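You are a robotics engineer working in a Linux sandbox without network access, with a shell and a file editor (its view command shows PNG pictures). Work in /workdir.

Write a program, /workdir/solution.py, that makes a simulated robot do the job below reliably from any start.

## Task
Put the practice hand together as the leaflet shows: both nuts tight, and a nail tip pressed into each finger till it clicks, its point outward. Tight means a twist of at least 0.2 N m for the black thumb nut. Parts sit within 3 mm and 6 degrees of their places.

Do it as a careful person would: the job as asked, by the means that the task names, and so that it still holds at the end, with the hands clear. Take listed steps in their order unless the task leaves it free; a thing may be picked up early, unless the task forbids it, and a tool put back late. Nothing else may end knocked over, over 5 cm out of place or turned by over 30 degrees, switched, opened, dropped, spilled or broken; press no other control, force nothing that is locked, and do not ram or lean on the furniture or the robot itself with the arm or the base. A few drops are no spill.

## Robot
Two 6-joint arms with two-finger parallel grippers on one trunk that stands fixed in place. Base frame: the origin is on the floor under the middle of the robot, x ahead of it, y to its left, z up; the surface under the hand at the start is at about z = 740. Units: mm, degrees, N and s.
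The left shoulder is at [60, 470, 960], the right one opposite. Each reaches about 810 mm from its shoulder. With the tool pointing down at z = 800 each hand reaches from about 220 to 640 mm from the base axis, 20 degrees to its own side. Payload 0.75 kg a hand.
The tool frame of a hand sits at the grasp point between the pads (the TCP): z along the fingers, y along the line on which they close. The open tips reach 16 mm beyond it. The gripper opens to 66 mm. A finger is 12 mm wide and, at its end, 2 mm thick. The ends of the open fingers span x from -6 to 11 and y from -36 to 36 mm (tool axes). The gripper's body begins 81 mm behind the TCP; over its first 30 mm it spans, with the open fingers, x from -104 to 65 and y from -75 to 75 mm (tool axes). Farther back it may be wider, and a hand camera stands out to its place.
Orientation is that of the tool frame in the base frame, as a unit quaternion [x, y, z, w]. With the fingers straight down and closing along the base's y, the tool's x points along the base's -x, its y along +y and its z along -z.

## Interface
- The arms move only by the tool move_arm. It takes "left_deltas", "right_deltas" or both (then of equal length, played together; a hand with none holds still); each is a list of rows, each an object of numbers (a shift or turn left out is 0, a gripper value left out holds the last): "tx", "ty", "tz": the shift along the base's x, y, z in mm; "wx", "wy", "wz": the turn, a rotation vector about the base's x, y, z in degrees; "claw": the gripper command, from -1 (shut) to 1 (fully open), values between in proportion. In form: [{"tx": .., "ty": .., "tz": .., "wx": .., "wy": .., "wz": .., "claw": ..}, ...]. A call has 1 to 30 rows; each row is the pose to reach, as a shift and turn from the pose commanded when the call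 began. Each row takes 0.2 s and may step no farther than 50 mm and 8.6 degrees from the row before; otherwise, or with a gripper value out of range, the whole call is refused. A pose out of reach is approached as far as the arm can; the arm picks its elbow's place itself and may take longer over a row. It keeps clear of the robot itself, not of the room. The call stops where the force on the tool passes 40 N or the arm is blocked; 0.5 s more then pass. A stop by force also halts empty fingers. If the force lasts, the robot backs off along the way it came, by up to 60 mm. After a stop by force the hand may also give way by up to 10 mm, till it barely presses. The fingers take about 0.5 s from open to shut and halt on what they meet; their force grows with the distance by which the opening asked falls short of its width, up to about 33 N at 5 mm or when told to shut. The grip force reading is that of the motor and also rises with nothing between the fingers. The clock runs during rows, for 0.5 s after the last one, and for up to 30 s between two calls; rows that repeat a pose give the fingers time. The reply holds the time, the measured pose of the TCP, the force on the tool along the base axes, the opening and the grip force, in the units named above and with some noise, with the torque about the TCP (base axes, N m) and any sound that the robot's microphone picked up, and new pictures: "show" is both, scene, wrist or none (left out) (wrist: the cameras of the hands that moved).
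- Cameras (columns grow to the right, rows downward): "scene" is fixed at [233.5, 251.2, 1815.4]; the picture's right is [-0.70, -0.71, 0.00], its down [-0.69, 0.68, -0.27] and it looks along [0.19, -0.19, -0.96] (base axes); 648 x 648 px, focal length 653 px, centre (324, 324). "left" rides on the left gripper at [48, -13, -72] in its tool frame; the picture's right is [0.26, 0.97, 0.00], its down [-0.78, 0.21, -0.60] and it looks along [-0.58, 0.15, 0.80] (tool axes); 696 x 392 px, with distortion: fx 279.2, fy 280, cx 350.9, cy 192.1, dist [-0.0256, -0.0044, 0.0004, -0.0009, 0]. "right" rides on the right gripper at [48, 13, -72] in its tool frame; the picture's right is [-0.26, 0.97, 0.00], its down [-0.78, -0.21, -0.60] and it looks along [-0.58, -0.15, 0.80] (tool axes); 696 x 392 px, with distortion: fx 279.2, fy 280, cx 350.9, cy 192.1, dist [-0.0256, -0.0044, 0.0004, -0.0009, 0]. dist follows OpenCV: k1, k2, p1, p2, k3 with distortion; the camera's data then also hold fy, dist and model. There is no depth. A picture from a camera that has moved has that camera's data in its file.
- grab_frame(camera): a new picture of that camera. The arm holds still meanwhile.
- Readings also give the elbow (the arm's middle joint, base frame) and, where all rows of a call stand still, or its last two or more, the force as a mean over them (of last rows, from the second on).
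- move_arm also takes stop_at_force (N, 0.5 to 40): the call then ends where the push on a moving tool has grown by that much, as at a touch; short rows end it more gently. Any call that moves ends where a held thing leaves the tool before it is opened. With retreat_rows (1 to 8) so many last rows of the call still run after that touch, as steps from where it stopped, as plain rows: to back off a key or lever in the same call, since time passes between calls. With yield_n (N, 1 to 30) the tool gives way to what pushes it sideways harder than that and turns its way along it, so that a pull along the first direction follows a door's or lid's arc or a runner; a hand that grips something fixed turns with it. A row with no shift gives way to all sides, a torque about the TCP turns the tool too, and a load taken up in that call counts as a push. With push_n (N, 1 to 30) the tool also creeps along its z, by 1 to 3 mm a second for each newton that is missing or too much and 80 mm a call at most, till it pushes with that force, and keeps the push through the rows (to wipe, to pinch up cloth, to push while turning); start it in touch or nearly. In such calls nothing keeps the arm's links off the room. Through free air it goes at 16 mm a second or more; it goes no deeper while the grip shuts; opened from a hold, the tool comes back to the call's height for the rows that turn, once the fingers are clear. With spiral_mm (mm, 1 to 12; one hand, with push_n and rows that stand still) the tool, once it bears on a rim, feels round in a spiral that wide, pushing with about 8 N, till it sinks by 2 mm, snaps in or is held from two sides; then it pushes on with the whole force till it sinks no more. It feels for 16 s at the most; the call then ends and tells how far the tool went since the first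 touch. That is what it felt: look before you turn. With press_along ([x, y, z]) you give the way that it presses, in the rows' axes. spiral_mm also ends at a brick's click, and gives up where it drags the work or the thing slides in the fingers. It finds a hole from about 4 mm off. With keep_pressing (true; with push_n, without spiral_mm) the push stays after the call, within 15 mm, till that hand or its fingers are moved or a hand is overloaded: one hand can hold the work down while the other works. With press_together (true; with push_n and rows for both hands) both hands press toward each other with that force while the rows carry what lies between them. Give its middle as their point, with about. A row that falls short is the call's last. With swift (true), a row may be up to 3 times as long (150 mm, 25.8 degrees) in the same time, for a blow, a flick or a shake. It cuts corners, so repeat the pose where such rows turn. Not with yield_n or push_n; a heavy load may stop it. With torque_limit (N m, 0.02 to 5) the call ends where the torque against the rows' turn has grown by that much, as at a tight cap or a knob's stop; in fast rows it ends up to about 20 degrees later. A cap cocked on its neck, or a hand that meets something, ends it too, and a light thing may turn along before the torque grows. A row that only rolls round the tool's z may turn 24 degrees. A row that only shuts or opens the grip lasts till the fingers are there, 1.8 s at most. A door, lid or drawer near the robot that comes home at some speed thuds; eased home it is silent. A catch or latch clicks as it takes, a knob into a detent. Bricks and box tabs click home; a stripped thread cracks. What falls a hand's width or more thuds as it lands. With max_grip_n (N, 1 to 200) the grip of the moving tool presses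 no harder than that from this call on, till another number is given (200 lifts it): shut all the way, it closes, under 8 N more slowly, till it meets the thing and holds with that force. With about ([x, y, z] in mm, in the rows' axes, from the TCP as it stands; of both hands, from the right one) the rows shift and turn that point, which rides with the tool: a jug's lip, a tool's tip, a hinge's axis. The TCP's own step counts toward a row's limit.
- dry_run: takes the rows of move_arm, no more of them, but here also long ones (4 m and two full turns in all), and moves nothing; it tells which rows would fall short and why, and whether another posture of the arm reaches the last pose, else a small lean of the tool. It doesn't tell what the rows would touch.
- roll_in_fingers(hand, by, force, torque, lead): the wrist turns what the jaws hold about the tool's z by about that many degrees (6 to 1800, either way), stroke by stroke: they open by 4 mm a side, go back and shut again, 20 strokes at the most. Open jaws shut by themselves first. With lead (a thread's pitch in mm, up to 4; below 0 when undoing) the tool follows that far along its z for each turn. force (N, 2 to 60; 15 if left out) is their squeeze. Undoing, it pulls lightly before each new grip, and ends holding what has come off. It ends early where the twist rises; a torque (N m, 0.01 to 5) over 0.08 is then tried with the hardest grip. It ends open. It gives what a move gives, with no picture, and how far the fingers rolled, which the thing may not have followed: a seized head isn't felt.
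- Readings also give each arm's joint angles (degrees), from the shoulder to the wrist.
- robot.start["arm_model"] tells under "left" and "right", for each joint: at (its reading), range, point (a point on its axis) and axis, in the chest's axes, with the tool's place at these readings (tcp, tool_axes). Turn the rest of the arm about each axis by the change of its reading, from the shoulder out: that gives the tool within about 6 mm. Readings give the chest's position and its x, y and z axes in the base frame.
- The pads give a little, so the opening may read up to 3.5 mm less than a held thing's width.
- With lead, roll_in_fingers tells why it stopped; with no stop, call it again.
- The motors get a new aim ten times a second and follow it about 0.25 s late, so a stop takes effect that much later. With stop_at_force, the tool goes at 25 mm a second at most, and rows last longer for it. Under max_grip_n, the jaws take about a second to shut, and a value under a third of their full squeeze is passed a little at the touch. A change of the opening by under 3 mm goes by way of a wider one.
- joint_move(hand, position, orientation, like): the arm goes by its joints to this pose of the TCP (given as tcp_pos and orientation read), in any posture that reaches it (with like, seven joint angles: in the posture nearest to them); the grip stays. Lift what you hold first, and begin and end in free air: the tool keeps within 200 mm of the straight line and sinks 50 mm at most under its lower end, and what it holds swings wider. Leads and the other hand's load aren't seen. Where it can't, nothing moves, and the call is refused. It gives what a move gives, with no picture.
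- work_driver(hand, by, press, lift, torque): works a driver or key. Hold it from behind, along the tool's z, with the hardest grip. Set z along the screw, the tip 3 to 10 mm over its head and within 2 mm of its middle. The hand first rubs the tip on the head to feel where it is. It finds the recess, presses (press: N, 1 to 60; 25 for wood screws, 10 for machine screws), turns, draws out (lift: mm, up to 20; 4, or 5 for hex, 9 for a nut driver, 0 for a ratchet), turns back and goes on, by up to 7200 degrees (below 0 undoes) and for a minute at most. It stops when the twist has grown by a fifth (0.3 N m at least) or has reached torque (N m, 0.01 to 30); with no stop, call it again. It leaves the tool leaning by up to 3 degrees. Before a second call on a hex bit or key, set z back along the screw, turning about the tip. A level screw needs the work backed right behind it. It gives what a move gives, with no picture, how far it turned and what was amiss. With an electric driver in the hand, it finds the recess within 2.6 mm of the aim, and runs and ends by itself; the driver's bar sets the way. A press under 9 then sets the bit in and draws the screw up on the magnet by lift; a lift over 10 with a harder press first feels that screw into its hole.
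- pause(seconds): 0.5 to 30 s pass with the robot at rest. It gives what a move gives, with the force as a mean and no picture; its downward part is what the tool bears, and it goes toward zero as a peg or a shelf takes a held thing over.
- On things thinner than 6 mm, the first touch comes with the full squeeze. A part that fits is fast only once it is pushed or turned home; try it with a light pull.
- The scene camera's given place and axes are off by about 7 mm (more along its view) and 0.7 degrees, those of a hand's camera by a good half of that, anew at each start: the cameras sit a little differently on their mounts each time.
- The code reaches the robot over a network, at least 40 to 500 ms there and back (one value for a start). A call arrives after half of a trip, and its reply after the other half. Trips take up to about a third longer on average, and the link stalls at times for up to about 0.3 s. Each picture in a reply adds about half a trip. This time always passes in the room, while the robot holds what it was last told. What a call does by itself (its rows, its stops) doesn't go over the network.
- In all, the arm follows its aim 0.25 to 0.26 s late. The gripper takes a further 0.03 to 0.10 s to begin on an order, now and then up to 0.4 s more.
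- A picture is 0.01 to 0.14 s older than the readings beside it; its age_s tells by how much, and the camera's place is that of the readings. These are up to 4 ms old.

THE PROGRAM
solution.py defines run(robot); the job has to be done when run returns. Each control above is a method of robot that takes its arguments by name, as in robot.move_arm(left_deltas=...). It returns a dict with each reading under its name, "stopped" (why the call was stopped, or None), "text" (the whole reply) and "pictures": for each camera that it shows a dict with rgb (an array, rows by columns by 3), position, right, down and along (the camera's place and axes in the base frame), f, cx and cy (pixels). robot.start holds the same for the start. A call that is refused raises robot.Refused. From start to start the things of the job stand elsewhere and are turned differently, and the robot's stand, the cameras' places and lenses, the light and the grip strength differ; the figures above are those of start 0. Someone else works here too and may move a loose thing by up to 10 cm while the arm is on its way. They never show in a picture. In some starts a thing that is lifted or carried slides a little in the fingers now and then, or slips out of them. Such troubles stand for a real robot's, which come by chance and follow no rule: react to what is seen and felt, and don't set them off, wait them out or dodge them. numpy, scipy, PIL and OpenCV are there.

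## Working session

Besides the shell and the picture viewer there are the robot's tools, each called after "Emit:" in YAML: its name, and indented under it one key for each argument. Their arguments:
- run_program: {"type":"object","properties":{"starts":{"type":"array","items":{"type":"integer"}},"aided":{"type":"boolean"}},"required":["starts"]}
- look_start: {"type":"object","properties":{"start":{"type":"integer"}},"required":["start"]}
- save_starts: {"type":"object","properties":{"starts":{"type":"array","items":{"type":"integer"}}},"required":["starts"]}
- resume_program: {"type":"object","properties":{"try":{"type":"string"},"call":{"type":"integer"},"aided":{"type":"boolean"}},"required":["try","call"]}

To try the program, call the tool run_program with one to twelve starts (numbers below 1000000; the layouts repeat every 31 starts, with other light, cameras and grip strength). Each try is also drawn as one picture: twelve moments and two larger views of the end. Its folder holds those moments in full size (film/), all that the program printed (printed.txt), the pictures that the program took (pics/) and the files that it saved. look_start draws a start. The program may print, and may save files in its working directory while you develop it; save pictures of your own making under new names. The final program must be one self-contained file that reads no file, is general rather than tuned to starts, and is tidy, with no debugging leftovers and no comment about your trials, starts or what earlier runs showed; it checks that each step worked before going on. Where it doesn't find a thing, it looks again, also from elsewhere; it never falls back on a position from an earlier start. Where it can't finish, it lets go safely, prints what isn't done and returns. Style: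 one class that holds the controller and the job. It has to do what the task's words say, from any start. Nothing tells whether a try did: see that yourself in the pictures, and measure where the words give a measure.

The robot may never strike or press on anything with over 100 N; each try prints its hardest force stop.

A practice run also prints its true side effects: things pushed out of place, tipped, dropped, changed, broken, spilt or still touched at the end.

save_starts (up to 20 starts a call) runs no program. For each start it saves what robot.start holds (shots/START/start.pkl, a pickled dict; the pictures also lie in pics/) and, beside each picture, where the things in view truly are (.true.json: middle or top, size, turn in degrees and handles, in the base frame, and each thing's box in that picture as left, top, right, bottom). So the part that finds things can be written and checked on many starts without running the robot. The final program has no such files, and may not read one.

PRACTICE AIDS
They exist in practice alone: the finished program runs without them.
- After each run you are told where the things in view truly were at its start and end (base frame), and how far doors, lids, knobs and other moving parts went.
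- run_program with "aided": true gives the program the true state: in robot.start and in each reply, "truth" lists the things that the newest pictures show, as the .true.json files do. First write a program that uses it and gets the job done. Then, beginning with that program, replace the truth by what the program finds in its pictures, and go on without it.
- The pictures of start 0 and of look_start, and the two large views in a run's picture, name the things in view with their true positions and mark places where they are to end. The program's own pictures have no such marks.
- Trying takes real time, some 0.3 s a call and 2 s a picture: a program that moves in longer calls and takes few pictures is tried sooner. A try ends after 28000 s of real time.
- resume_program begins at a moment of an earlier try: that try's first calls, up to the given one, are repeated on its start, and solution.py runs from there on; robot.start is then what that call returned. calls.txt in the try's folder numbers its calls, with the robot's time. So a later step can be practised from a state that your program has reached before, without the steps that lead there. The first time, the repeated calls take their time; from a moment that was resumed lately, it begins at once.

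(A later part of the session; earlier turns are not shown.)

Emit:
run_program:
  starts: [0]

```text
start 0: the program ran to its end; ended at 481 s after 263 calls; force stops 0; side effects: none; picture: runs/008_start0/film.png
truly, at the start (base frame, mm): hand rest middle [461.0, 25.0, 784.0], turned -90.0 degrees; round riser middle [294.0, 133.0, 749.0], turned -126.0 degrees; round riser middle [286.0, -86.0, 749.0], turned 83.0 degrees; finger bolster middle [320.0, 371.0, 760.0], turned 64.0 degrees; palm shell middle [517.0, 205.0, 755.0], turned -90.0 degrees; practice thumb middle [553.0, -327.0, 755.0], turned -65.0 degrees; medium practice finger middle [578.0, -139.0, 755.0], turned 74.0 degrees; long practice finger middle [333.0, -429.0, 749.0], turned 116.0 degrees; medium practice finger middle [498.0, -90.0, 755.0], turned 93.0 degrees; short practice finger middle [583.0, -422.0, 749.0], turned -153.0 degrees; domed hand shell middle [547.0, 370.0, 753.0], turned -133.0 degrees; black thumb nut middle [616.0, -236.0, 747.0], turned 127.0 degrees; black thumb nut middle [561.0, -264.0, 752.0], turned 22.0 degrees; red nail tip middle [408.0, -130.0, 757.0], turned -90.0 degrees; red nail tip middle [408.0, -180.0, 757.0], turned -90.0 degrees; red nail tip middle [408.0, -230.0, 757.0], turned -90.0 degrees
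truly, at the end (base frame, mm): hand rest middle [461.0, 25.0, 784.0], turned -90.0 degrees; round riser middle [294.0, 133.0, 749.0], turned -126.0 degrees; round riser middle [286.0, -86.0, 749.0], turned 83.0 degrees; finger bolster middle [320.0, 371.0, 760.0], turned 64.0 degrees; palm shell middle [517.0, 205.0, 755.0], turned -90.0 degrees; practice thumb middle [553.0, -327.0, 755.0], turned -65.0 degrees; medium practice finger middle [578.0, -139.0, 755.0], turned 74.0 degrees; medium practice finger middle [498.0, -90.0, 755.0], turned 93.0 degrees; short practice finger middle [583.0, -422.0, 749.0], turned -153.0 degrees; domed hand shell middle [547.0, 370.0, 753.0], turned -133.0 degrees; black thumb nut middle [616.0, -236.0, 747.0], turned 127.0 degrees; black thumb nut middle [561.0, -264.0, 752.0], turned 22.0 degrees; red nail tip middle [408.0, -130.0, 757.0], turned -90.0 degrees; red nail tip middle [408.0, -180.0, 757.0], turned -90.0 degrees; red nail tip middle [408.0, -230.0, 757.0], turned -90.0 degrees; blue work board middle [458.0, 20.0, 749.0], turned -90.0 degrees
dict_keys(['stopped', 'text', 'taken', 'pictures']) taken
45 44.9 10.1; 28 28.0 12.0; 14 14.0 13.8; 0 0.0 15.7; 66 65.9 17.7; 
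 [-47.05  38.35  75.53  -1.26  69.16 -15.22] [-4.9  5.2  0.5]
[ 1.6 -0.1  2.8] 0.5 [-0.2  0.5  0.1] 0.1 [-0.5  0.2  0. ] 0.4 [-0.2 -0.6 -1.6] 0.4 [ 0.1  0.4 -1.4] 0.1 
[-0.3 -0.2  1.6] 0.3 [-1.4 -0.6 -2.3] 0.3 [-0.1  0.2 -0.5] 0.4 [-0.3  0.5 -0.4] 0.3 [ 0.7 -1.5  1.3] 0.6 
[-0.6  0.4 -0.7] 0.2 [-0.7  0.5  1.3] 0.1 [-0.1 -0.4 -0.3] 0.1 [ 0.  -0.3 -0.2] 0.1 [ 0.1 -0.4 -0.2] 0.1 
45 44.9 219.1; 28 28.0 220.9; 14 14.0 222.8; 0 0.0 224.7; 66 65.9 227.2; 
 [44.59 63.94 28.02  0.1  90.87 22.92] [-8.7 -8.9 -0.4]
[ 2.9  0.9 11. ] 1.0 [ 0.9 -0.7 -3.4] 0.3 [-0.8 -0.1 -2.2] 0.5 [-2.4  0.1 -4.5] 0.7 [-0.4  0.2 -1. ] 0.3 
[-1.3  0.2 -0.2] 0.3 [-0.1 -0.1  1.9] 0.2 [-0.5 -1.9 -3. ] 0.5 [-0.4 -1.6 -3.2] 0.5 [0.2 0.7 1.7] 0.4 
[5.9 4.1 9.6] 2.1 [ 3.7  4.2 11.8] 2.1 [2.2 2.  7.1] 1.2 [2.1 3.7 6.4] 1.0 [2.3 2.  4.3] 1.2 

 [44.46 69.45 17.54  0.07 96.   23.13] [0.3 0.2 2.2]
[20.1 18.7 39. ] 8.2 [18.3 18.3 35.8] 8.0 [18.2 16.7 36.5] 7.8 [13.8 14.5 29.9] 6.2 [14.5 13.3 38.3] 6.4 
[13.5 13.9 32.8] 5.9 [13.7 14.1 31.3] 5.9 [18.  19.4 38.1] 8.3 [15.8 17.5 33.7] 7.4 [14.1 14.  29.9] 6.3 
[12.8 13.2 24.1] 5.0 [16.3 15.  38.4] 6.4 [13.5 13.5 20.1] 5.2 [13.4 13.3 30. ] 5.4 [11.8 10.1 20.4] 3.8
```

```bash
cd /workdir; ls dev runs; wc -l dev/*.py
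```

```text
dev:
L.py
V.py
ba.py
base0.py
c1.py
c2.py
c3.py
c4.py
c5.py
c6.py
dbg.py
e1.py
e2.py
e3.py
e4.py
mk.sh
mont.py
p0_geom.py
p1_arm.py
p2_vision.py
p3_models.py
p6_control.py
vs.pkl
vs_pose.pkl

runs:
003_start0
004_start0
005_start0
006_start0
006_start31
006_start62
006_start93
007_start0
007_start31
007_start62
008_start0
   24 dev/L.py
   28 dev/V.py
   65 dev/ba.py
   62 dev/base0.py
   25 dev/c1.py
   14 dev/c2.py
   23 dev/c3.py
   33 dev/c4.py
   24 dev/c5.py
   22 dev/c6.py
    4 dev/dbg.py
   41 dev/e1.py
   19 dev/e2.py
   52 dev/e3.py
   51 dev/e4.py
   13 dev/mont.py
  106 dev/p0_geom.py
  118 dev/p1_arm.py
  242 dev/p2_vision.py
   12 dev/p3_models.py
   81 dev/p6_control.py
 1059 total
```

```bash
cd /workdir/dev; cat p0_geom.py p1_arm.py
```

```text
"""Assembles the practice hand with two arms, guided by the hand cameras.

Units are mm, degrees, N and s. A pose is a 4 x 4 matrix. A twist is a shift
followed by a rotation vector, both in base axes and about the pose's origin.
"""
from types import SimpleNamespace as Record

import cv2
import numpy as np
from scipy.spatial import ConvexHull
from scipy.spatial.transform import Rotation

cv2.setNumThreads(1)

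# ---------------------------------------------------------------- poses

RAD = np.pi / 180
UP = np.array([0.0, 0.0, 1.0])
DOWN = np.diag([-1.0, 1.0, -1.0])
norm = np.linalg.norm


def turn(vector):
    return cv2.Rodrigues(np.asarray(vector, float) * RAD)[0]


def turn_vector(matrix):
    return Rotation.from_matrix(matrix).as_rotvec() / RAD


def rx(angle):
    return turn([angle, 0, 0])


def ry(angle):
    return turn([0, angle, 0])


def rz(angle):
    return turn([0, 0, angle])


def wrap(angle):
    return (angle + 180) % 360 - 180


def unit(vector):
    return vector / np.maximum(norm(vector, axis=-1, keepdims=True), 1e-9)


def pose(place=(0, 0, 0), axes=None):
    result = np.eye(4)
    result[:3, 3] = place
    if axes is not None:
        result[:3, :3] = axes
    return result


def flat(x, y, z, yaw=0.0):
    return pose((x, y, z), rz(yaw))


def inverse(frame):
    return pose(-frame[:3, 3] @ frame[:3, :3], frame[:3, :3].T)


def carry(frame, points):
    return np.asarray(points, float) @ frame[:3, :3].T + frame[:3, 3]


def shifted(frame, shift):
    return pose(frame[:3, 3] + shift, frame[:3, :3])


def twisted(frame, twist):
    return pose(frame[:3, 3] + twist[:3], turn(twist[3:]) @ frame[:3, :3])


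def twist_between(start, end):
    return np.r_[end[:3, 3] - start[:3, 3], turn_vector(end[:3, :3] @ start[:3, :3].T)]


def bearing(vector):
    return np.arctan2(vector[1], vector[0]) / RAD


def yaw_of(frame):
    return bearing(frame[:, 0])


def tilt_of(frame):
    return np.arccos(np.clip(frame[2, 2], -1, 1)) / RAD


def lever(offset):
    """Matrix that restates a twist about a point `offset` away from its origin."""
    result = np.eye(6)
    result[:3, 3:] = np.cross(np.eye(3), offset).T * RAD
    return result


def both(axes):
    """Matrix that restates a twist given in `axes` in base axes."""
    return np.kron(np.eye(2), axes[:3, :3])


# ---------------------------------------------------------------- the arms

HANDS = ('left', 'right')
SIDE = {'left': 1, 'right': -1}
UPPER_ARM, FOREARM, HAND_LENGTH, ELBOW_CRANK = 305.9, 300.0, 199.7, 11.3
JOINT_RANGE = np.array([[-175, 175], [-104, 70], [2, 178], [-175, 175], [-105, 126], [-175, 175]], float)


def chain(shoulder, joints):
    """Tool pose, joint axes and joint places. Joints 1, 4 and 6 count anticlockwise on both arms."""
    waist = rz(joints[0])
    forearm = waist @ ry(joints[1] + joints[2])
    wrist = forearm @ rz(joints[3])
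    tool = wrist @ ry(joints[4]) @ rz(joints[5])
    elbow = shoulder + (waist @ ry(joints[1] + ELBOW_CRANK))[:, 2] * UPPER_ARM
    centre = elbow + forearm[:, 2] * FOREARM
    axes = np.array([UP, waist[:, 1], waist[:, 1], forearm[:, 2], wrist[:, 1], tool[:, 2]])
    places = np.array([shoulder, shoulder, elbow, centre, centre, centre])
    return pose(centre + tool[:, 2] * HAND_LENGTH, tool), axes, places


def jacobian(shoulder, joints):
    tool, axes, places = chain(shoulder, joints)
    return np.c_[np.cross(axes, tool[:3, 3] - places) * RAD, axes].T


def joints_for(shoulder, tool):
    """Elbow-up joint angles for a tool pose; the arm comes out straight if it is out of reach."""
    centre = tool[:3, 3] - tool[:3, 2] * HAND_LENGTH - shoulder
    cosine = (centre @ centre - UPPER_ARM ** 2 - FOREARM ** 2) / (2 * UPPER_ARM * FOREARM)
    bend = np.arccos(np.clip(cosine, -1, 1))
    lift = np.arctan2(norm(centre[:2]), centre[2]) - np.arctan2(
        FOREARM * np.sin(bend), UPPER_ARM + FOREARM * np.cos(bend))
    waist = bearing(centre)
    wrist = (rz(waist) @ ry((lift + bend) / RAD)).T @ tool[:3, :3]
    return np.array([waist, lift / RAD - ELBOW_CRANK, bend / RAD + ELBOW_CRANK, bearing(wrist[:, 2]),
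                     np.arccos(np.clip(wrist[2, 2], -1, 1)) / RAD, bearing([-wrist[2, 0], wrist[2, 1]])])


def weight_torques(joints):
    """Rough torques (N m) that the arm's own weight puts on its joints."""
    tool, axes, places = chain(np.zeros(3), joints)
    masses = np.array([places[1:3].mean(axis=0), places[2:4].mean(axis=0), carry(tool, [-10, 0, -115])])
    borne = np.array([[1], [2], [5]]) >= np.arange(6)
    arms = masses[:, None] - places
    return np.array([7.8, 7.4, 8.8]) @ (borne * (arms[..., 0] * axes[:, 1] - arms[..., 1] * axes[:, 0])) / 1000


def joint_lag(joints, ways):
    """How far each joint's aim must lead it when it moves in the given ways (-1 to 1)."""
    torques = weight_torques(joints)
    friction = np.array([0.24, 0.1 + 0.065 * abs(torques[1]), 0.35, 0.15, 0.1, 0.3])
    return friction * ways - torques * [0, 0.14, 0.12, 0.6, 0.9, 0]


# An arm's errors: joint zeros, sag of the bending joints, twist of its base, twist of its camera.
ZEROS, SAG, BASE, MOUNT = slice(0, 6), slice(6, 10), slice(10, 16), slice(16, 22)
ERROR_SIGMAS = np.array([1, 1, 1, 3, 3, 3, 0.04, 0.1, 0.4, 0.4, 15, 15, 6, 0.4, 0.4, 1.5, 5, 5, 6, 0.5, 0.5, 0.5])


def joint_errors(errors, joints):
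    return errors[ZEROS] + weight_torques(joints) * np.r_[0, errors[SAG], 0]


def base_error(shoulder, errors):
    return twisted(pose(shoulder), errors[BASE]) @ pose(-shoulder)


def true_tool(shoulder, errors, joints):
    return base_error(shoulder, errors) @ chain(shoulder, joints + joint_errors(errors, joints))[0]


def read_joints(shoulder, errors, tool):
    """The joint readings at which the tool truly has this pose."""
    joints = joints_for(shoulder, inverse(base_error(shoulder, errors)) @ tool)
    return joints - joint_errors(errors, joints)


def sweep(shoulder, start, end):
    """A way between two tool poses that swings round the shoulder and never overturns the wrist."""
    def describe(tool):
        centre = tool[:3, 3] - tool[:3, 2] * HAND_LENGTH - shoulder
        local = rz(-bearing(centre)) @ tool[:3, :3] @ DOWN
        lean = unit(np.cross(UP, local[:, 2])) * tilt_of(local)
        roll = -joints_for(shoulder, tool)[5]
        spin = roll + wrap(yaw_of(turn(-lean) @ local) - roll)
        return np.r_[bearing(centre), norm(centre[:2]), tool[2, 3], spin, lean]

    first, last = describe(start), describe(end)

    def at(share):
        waist, radius, height, spin, *lean = first + (last - first) * share
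        axes = rz(waist) @ turn(lean) @ rz(spin) @ DOWN
        rise = height - axes[2, 2] * HAND_LENGTH - shoulder[2]
        radius = min(radius, np.sqrt(603 ** 2 - rise ** 2))
        return pose(shoulder + rz(waist) @ [radius, 0, rise] + axes[:, 2] * HAND_LENGTH, axes)

    return at


def straight(start, end):
    twist = twist_between(start, end)
    return lambda share: twisted(start, twist * share)


def steps_along(way, stride, swing=7.0):
    """Poses along a way, at most `stride` mm and `swing` degrees apart."""
    rough = [way(share) for share in np.linspace(0, 1, 7)]
    twists = np.array([twist_between(a, b) for a, b in zip(rough, rough[1:])])
    count = int(6 * max(norm(twists[:, :3], axis=1).max() / stride, norm(twists[:, 3:], axis=1).max() / swing)) + 1
    return [way(share) for share in np.linspace(0, 1, count + 1)[1:]]


def tool_axes(heading, lean=0.0, cant=0.0):
    """Tool pointing down with its camera facing `heading`, leant forward and canted sideways."""
    return rz(heading) @ rx(cant) @ ry(-lean) @ DOWN
```

```bash
cd /workdir/dev; cat p2_vision.py p3_models.py p6_control.py
```

```text
# ---------------------------------------------------------------- fitting shapes to pictures

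TABLE, BLUE, WHITE, SKIN, PURPLE, RED, BLACK, HOLE, STEEL, JAW = range(10)
TINTS = np.array([[170, 170, 170], [85, 115, 155], [200, 200, 200], [205, 160, 138], [105, 72, 150],
                  [165, 30, 38], [35, 35, 38], [25, 22, 22], [110, 110, 110], [18, 18, 18]], float)


def contrast_table():
    """For each pair of tints, the colour direction that tells them apart whatever the shading."""
    step = TINTS[:, None] - TINTS[None]
    grey = step.mean(axis=2, keepdims=True)
    dark = TINTS.max(axis=1) < 50
    share = np.where(dark[:, None] | dark[None], 1.0, 0.08)[..., None]
    table = unit(step - grey + share * grey + 1e-6)
    either_way = (norm(step - grey, axis=2) < 15) & (dark[:, None] == dark[None])
    table[either_way] = 3 ** -0.5
    return table, either_way


CONTRAST, EITHER_WAY = contrast_table()


def shape(*pieces):
    """A rigid body made of convex pieces, each given as (tint, corner points)."""
    planes, starts, ends, faces, owner = [], [], [], [], []
    for index, (_, points) in enumerate(pieces):
        hull = ConvexHull(points)
        starts.append(sum(map(len, planes)))
        planes.append(np.unique(hull.equations.round(4), axis=0))
        face, slot = np.nonzero(hull.neighbors > np.arange(len(hull.neighbors))[:, None])
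        pair = np.stack([hull.equations[face, :3], hull.equations[hull.neighbors[face, slot], :3]], axis=1)
        corners = np.stack([hull.simplices[face, (slot + 1) % 3], hull.simplices[face, (slot + 2) % 3]], axis=1)
        for (a, b), normals in zip(hull.points[corners], pair):
            if normals[0] @ normals[1] < 0.99999:
                cuts = np.linspace(a, b, int(norm(b - a) / 12) + 2)
                ends += zip(cuts[:-1], cuts[1:])
                faces += [normals] * (len(cuts) - 1)
                owner += [index] * (len(cuts) - 1)
    points = np.vstack([points for _, points in pieces])
    middle = (points.min(axis=0) + points.max(axis=0)) / 2
    return Record(pieces=pieces, planes=np.vstack(planes).astype(np.float32), starts=np.array(starts),
                  ends=np.array(ends), faces=np.array(faces), owner=np.array(owner),
                  tints=np.array([tint for tint, _ in pieces]), points=points,
                  middle=middle, radius=norm(points - middle, axis=1).max())


def project(view, points):
    """Pixels and depths of points given in the base frame."""
    local = (np.asarray(points, float) - view.pose[:3, 3]) @ view.pose[:3, :3]
    depth = local[..., 2]
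    return local[..., :2] / np.maximum(depth, 1)[..., None] * view.focal + view.centre, depth


def rays(view, pixels):
    """Lines of sight through pixels, scaled to a depth of one."""
    plane = (np.asarray(pixels, float) - view.centre) / view.focal
    return np.concatenate([plane, np.ones_like(plane[..., :1])], axis=-1) @ view.pose[:3, :3].T


def on_level(view, pixels, height):
    sight = rays(view, pixels)
    reach = (height - view.pose[2, 3]) / np.minimum(sight[..., 2:], -1e-3)
    return view.pose[:3, 3] + sight * reach


def sample(image, pixels):
    pixels = np.asarray(pixels, np.float32)
    grid = pixels.reshape(len(pixels), -1, 2)
    return cv2.remap(image, grid, None, cv2.INTER_LINEAR).reshape(pixels.shape[:-1] + image.shape[2:])


def cast(view, pixels, bodies):
    """For each pixel: depth, body, piece and tint of the nearest of the (shape, pose) bodies."""
    sight, eye = rays(view, pixels), view.pose[:3, 3]
    heading = unit(sight)
    depth = np.full(len(sight), np.inf)
    body, piece, tint = np.full(len(sight), -1), np.full(len(sight), -1), np.full(len(sight), TABLE)
    for index, (form, frame) in enumerate(bodies):
        offset = carry(frame, form.middle) - eye
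        near = np.nonzero(offset @ offset - np.maximum(heading @ offset, 0) ** 2 < form.radius ** 2)[0]
        if not len(near):
            continue
        gap = -(form.planes[:, :3] @ carry(inverse(frame), eye) + form.planes[:, 3]).astype(np.float32)
        slope = (sight[near] @ frame[:3, :3]).astype(np.float32) @ form.planes[:, :3].T
        slope[slope == 0] = 1e-9
        reach = gap / slope
        enter = np.maximum.reduceat(np.where(slope < 0, reach, 0), form.starts, axis=1)
        leave = np.minimum.reduceat(np.where(slope > 0, reach, 1e9), form.starts, axis=1)
        enter[enter >= leave] = np.inf
        closer = enter.min(axis=1) < depth[near]
        near, first = near[closer], enter.argmin(axis=1)[closer]
        depth[near], body[near], piece[near] = enter.min(axis=1)[closer], index, first
        tint[near] = form.tints[first]
    return depth, body, piece, tint


def outline(view, form, frame, others, count=260):
    """Points on the edges of a body that ought to show in the picture, or None."""
    eye = carry(inverse(frame), view.pose[:3, 3])
    facing = np.einsum('ijk,ik->ij', form.faces, unit(eye - form.ends[:, 0]))
    rim = (facing[:, 0] > 0) != (facing[:, 1] > 0)
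    sharp = np.einsum('ij,ij->i', form.faces[:, 0], form.faces[:, 1]) < 0.3
    crease = sharp & (facing.min(axis=1) > 0) & (form.faces[:, :, 2].max(axis=1) > 0.9)
    crease &= ~np.isin(form.tints[form.owner], (HOLE, JAW, STEEL))
    corners, depth = project(view, carry(frame, form.ends))
    size = np.array(view.rgb.shape[1::-1])
    framed = ((corners > -30) & (corners < size + 30)).all(axis=(1, 2)) & (depth.min(axis=1) > 20)
    chosen = np.nonzero((rim | crease) & framed)[0]
    if not len(chosen):
        return None
    length = norm(corners[chosen, 1] - corners[chosen, 0], axis=1) + 1e-9
    total = np.cumsum(length)
    marks = np.arange(0.5, total[-1], max(2.0, total[-1] / count))
    if not len(marks):
        return None
    slot = np.searchsorted(total, marks)
    edge, part = chosen[slot], ((total[slot] - marks) / length[slot])[:, None]
    points = form.ends[edge, 0] * part + form.ends[edge, 1] * (1 - part)
    pixels, depth = project(view, carry(frame, points))
    normal = unit(corners[edge, 1] - corners[edge, 0]) @ [[0, 1], [-1, 0]]
    faces = form.faces[edge]
    top = faces[np.arange(len(edge)), faces[:, :, 2].argmax(axis=1)]
    outward = faces.sum(axis=1) - crease[edge, None] * 2 * top
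    beyond = project(view, carry(frame, points + 0.1 * outward))[0] - pixels
    normal *= np.where((beyond * normal).sum(axis=1) < 0, -1, 1)[:, None]
    found = cast(view, np.vstack([pixels - 0.4 * normal, pixels + 1.5 * normal]), [(form, frame)] + others)
    (_, far), (body, next_body), (piece, next_piece), (tint, next_tint) = (np.split(a, 2) for a in found)
    same_piece = (next_body == 0) & (next_piece == piece)
    keep = (body == 0) & (piece == form.owner[edge]) & (crease[edge] == same_piece)
    keep &= same_piece | (far > depth - 4)
    keep &= same_piece | (tint != next_tint) | (far > depth + 6)
    keep &= sample(view.clear, pixels) > 0.99
    if not keep.any():
        return None
    return Record(points=points[keep], pixels=pixels[keep], normal=normal[keep], piece=piece[keep],
                  tint=tint[keep], colour=CONTRAST[tint, next_tint][keep],
                  faint=EITHER_WAY[tint, next_tint][keep])


def peaks(response, steps, floor):
    """Places and heights of the three best maxima of each row."""
    left, middle, right = response[:, :-2], response[:, 1:-1], response[:, 2:]
    height = np.where((middle > left) & (middle >= right) & (middle > floor), middle, 0)
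    place = steps[1:-1] + 0.5 * (right - left) / np.maximum(2 * middle - left - right, 1e-6) * (steps[1] - steps[0])
    best = np.argsort(-height, axis=1)[:, :3]
    height, place = np.take_along_axis(height, best, 1), np.take_along_axis(place, best, 1)
    return np.where(height > 0, place, 1e3), height


def find_edges(view, marks, span):
    """Looks across each mark for the colour step that belongs there."""
    steps = np.arange(-span - 1.5, span + 1.6, 0.5)
    across = marks.pixels[:, None] + steps[:, None] * marks.normal[:, None]
    along = (marks.normal @ [[0, 1], [-1, 0]])[:, None]
    colours = sum(sample(view.rgb, across + side * along) for side in (-1, 0, 1)) / 3
    profile = np.einsum('ijk,ik->ij', colours, marks.colour)
    drop = profile[:, :-4] + profile[:, 1:-3] - profile[:, 3:-1] - profile[:, 4:]
    drop = np.where(marks.faint[:, None], abs(drop), drop) * (sample(view.clear, across[:, 2:-2]) > 0.99)
    marks.offset, height = peaks(drop, steps[2:-2], 7.0)
    marks.trust = np.minimum(height / 20, 1) * (height / np.maximum(height[:, :1], 1e-6)) ** 1.5
    marks.trust *= np.where(marks.faint, 0.6, 1)[:, None]
    return marks


def settle(view, marks, frame, prior, stiffness, widths):
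    """Moves a body till its marks lie on the edges found, held back by a prior pose."""
    rows = np.arange(len(marks.points))
    for width in widths:
        points = carry(frame, marks.points)
        pixels, depth = project(view, points)
        miss = marks.offset - ((pixels - marks.pixels) * marks.normal).sum(axis=1)[:, None]
        weight = marks.trust / (1 + (miss / width) ** 2) ** 2
        best = weight.argmax(axis=1)
        miss, weight = miss[rows, best], weight[rows, best]
        plane = (pixels - view.centre) / view.focal
        pull = np.c_[marks.normal, -(marks.normal * plane).sum(axis=1)] @ view.pose[:3, :3].T
        pull *= (view.focal / np.maximum(depth, 20))[:, None]
        slopes = np.c_[pull, np.cross(points - frame[:3, 3], pull) * RAD]
        weighted = slopes.T * weight * min(1, 120 / len(rows)) / max(1, width) ** 2
        certainty = weighted @ slopes
        step = np.linalg.solve(certainty + stiffness, weighted @ miss + stiffness @ twist_between(frame, prior))
        frame = twisted(frame, step)
    marks.miss = miss - slopes @ step
    marks.hit = (abs(marks.miss) < 1.3) & (weight > 0)
    return frame, certainty


def fit(view, form, prior, spread, others=(), spans=(10, 4, 2.5), start=None):
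    """Fits a body to a picture. `spread` is the covariance of the prior pose's twist."""
    frame = prior if start is None else start
    stiffness = np.linalg.inv(spread)
    for span in spans:
        marks = outline(view, form, frame, list(others))
        if marks is None or len(marks.points) < 8:
            return Record(pose=prior, certainty=np.zeros((6, 6)), spread=spread, score=0.0, marks=None)
        find_edges(view, marks, span)
        frame, certainty = settle(view, marks, frame, prior, stiffness, span * np.array([0.9, 0.6, 0.45, 0.35]))
    score = np.average(marks.hit, weights=np.where(marks.faint, 0.4, 1))
    return Record(pose=frame, certainty=certainty, spread=np.linalg.inv(certainty + stiffness),
                  score=score, marks=marks)


def loose(*sigmas):
    return np.diag(np.square(sigmas, dtype=float))


def lens_maps(picture):
    """Where each pixel of the undistorted picture lies in the raw one."""
    height, width = picture['rgb'].shape[:2]
    focal, cx, cy = picture['f'], picture['cx'], picture['cy']
    raw = np.array([[focal, 0, cx], [0, picture.get('fy', focal), cy], [0, 0, 1]])
    ideal = np.array([[focal, 0, cx], [0, focal, cy], [0, 0, 1]])
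    bend = np.array(picture.get('dist', np.zeros(5)), float)
    return cv2.initUndistortRectifyMap(raw, bend, None, ideal, (width, height), cv2.CV_32FC1)


def camera_pose(picture):
    left, _, right = np.linalg.svd(np.array([picture['right'], picture['down'], picture['along']], float).T)
    return pose(picture['position'], left @ right)


def white_balance(rgb):
    """Channel gains that make the table and the other greyish things grey."""
    colours = cv2.blur(rgb.astype(np.float32), (5, 5))[::4, ::4].reshape(-1, 3) + 1
    colours = colours[(colours[:, 1] > 90) & (colours.max(axis=1) < 235)]
    cast_of = np.log(colours / colours[:, 1:2])
    middle = np.array([0.05, 0, -0.1])
    for radius in (0.2, 0.1, 0.06):
        near = norm(cast_of - middle, axis=1) < radius
        if near.any():
            middle = np.median(cast_of[near], axis=0)
    return np.exp(-middle).astype(np.float32)


def make_view(picture, maps, gains):
    rgb = cv2.remap(picture['rgb'].astype(np.float32) * gains, *maps, cv2.INTER_CUBIC)
    clear = np.zeros(rgb.shape[:2], np.float32)
    clear[3:-3, 3:-3] = 1
    return Record(rgb=cv2.GaussianBlur(rgb, (0, 0), 0.6), clear=clear, pose=camera_pose(picture),
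                  focal=float(picture['f']), centre=np.array([picture['cx'], picture['cy']]) - 0.5)


def circle(radius, x=0.0, y=0.0, sides=24):
    angles = np.arange(sides) * 2 * np.pi / sides
    return np.c_[x + radius * np.cos(angles), y + radius * np.sin(angles)]


def oblong(length, width, x=0.0, y=0.0, yaw=0.0):
    corners = np.array([[1, 1], [-1, 1], [-1, -1], [1, -1]]) * [length / 2, width / 2]
    return corners @ rz(yaw)[:2, :2].T + [x, y]


def prism(plan, low, high):
    return np.vstack([np.c_[plan, np.full(len(plan), z)] for z in (low, high)])
# ---------------------------------------------------------------- the controller and the job

class HandBuilder:
    """Drives the robot through the leaflet's steps."""

    def __init__(self, robot):
        self.robot = robot
        self.arms = [self.new_arm(hand) for hand in HANDS]
        self.reply = None
        self.note(robot.start)

    # ------------------------------------------------------------ moving

    def new_arm(self, hand):
        start = self.robot.start
        picture = start['pictures'][hand]
        read = self.read_pose(start, hand)
        shoulder = np.add(start['chest position'], start['arm_model'][hand]['point'][1])
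        return Record(name=hand, shoulder=shoulder, aim=read, ways=np.zeros(6), trim=np.zeros(6), goal=None,
                      errors=np.zeros(len(ERROR_SIGMAS)), certainty=np.diag(ERROR_SIGMAS ** -2),
                      mount=inverse(read) @ camera_pose(picture), maps=lens_maps(picture),
                      gains=white_balance(picture['rgb']), held=None)

    @staticmethod
    def read_pose(reply, hand):
        return pose(reply[hand + '_tcp_pos'], Rotation.from_quat(reply[hand + '_orientation']).as_matrix())

    def note(self, reply):
        self.reply = reply
        for arm in self.arms:
            arm.read = self.read_pose(reply, arm.name)
            arm.joints = joints_for(arm.shoulder, arm.read)
            arm.tool = true_tool(arm.shoulder, arm.errors, arm.joints)
            arm.width = reply[arm.name + '_gripper_width']
            arm.force = np.array(reply[arm.name + '_force'])

    def call(self, control, **arguments):
        self.note(getattr(self.robot, control)(**arguments))
        return self.reply

    def reset_aim(self, arm):
        """Commands the present pose outright, so that the commanded pose is known again."""
        arm.aim = chain(arm.shoulder, arm.joints + joint_lag(arm.joints, 0))[0]
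        self.call('joint_move', hand=arm.name, position=arm.aim[:3, 3].tolist(),
                  orientation=Rotation.from_matrix(arm.aim[:3, :3]).as_quat().tolist(),
                  like=self.reply[arm.name + '_joint angles'])
        arm.trim[:] = 0

    def send(self, arm, aims, opening=None, **options):
        """Plays commanded poses. Returns False if the move was stopped."""
        queue = []
        for aim in aims:
            last = queue[-1] if queue else arm.aim
            step = twist_between(last, aim)
            count = int(max(norm(step[:3]) / 49, norm(step[3:]) / 8.5)) + 1
            queue += [twisted(last, step * (index + 1) / count) for index in range(count)]
        while queue:
            batch, queue = queue[:30], queue[30:]
            rows = [dict(zip(('tx', 'ty', 'tz', 'wx', 'wy', 'wz'), twist_between(arm.aim, aim).round(4).tolist()))
                    for aim in batch]
            if opening is not None:
                rows[0]['claw'] = float(np.clip(opening / 33 - 1, -1, 1))
            self.call('move_arm', **{arm.name + '_deltas': rows}, **options)
            arm.aim = batch[-1]
            if self.reply['stopped']:
                arm.aim = arm.read
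                return False
        return True

    def follow(self, arm, tools, **options):
        """Takes the tool through true poses, leading each joint by its sag and friction."""
        aims, last = [], arm.joints
        for tool in tools:
            joints = read_joints(arm.shoulder, arm.errors, tool)
            moves = abs(joints - last) > 0.03
            arm.ways = np.where(moves, np.sign(joints - last), arm.ways)
            last = np.where(moves, joints, last)
            lead = joints + joint_lag(joints, arm.ways) + arm.trim
            aims.append(chain(arm.shoulder, np.clip(lead, JOINT_RANGE[:, 0] + [1, 1, 17, 1, 1, 1], JOINT_RANGE[:, 1] - 1))[0])
        arm.goal = tools[-1]
        return self.send(arm, aims, **options)
```

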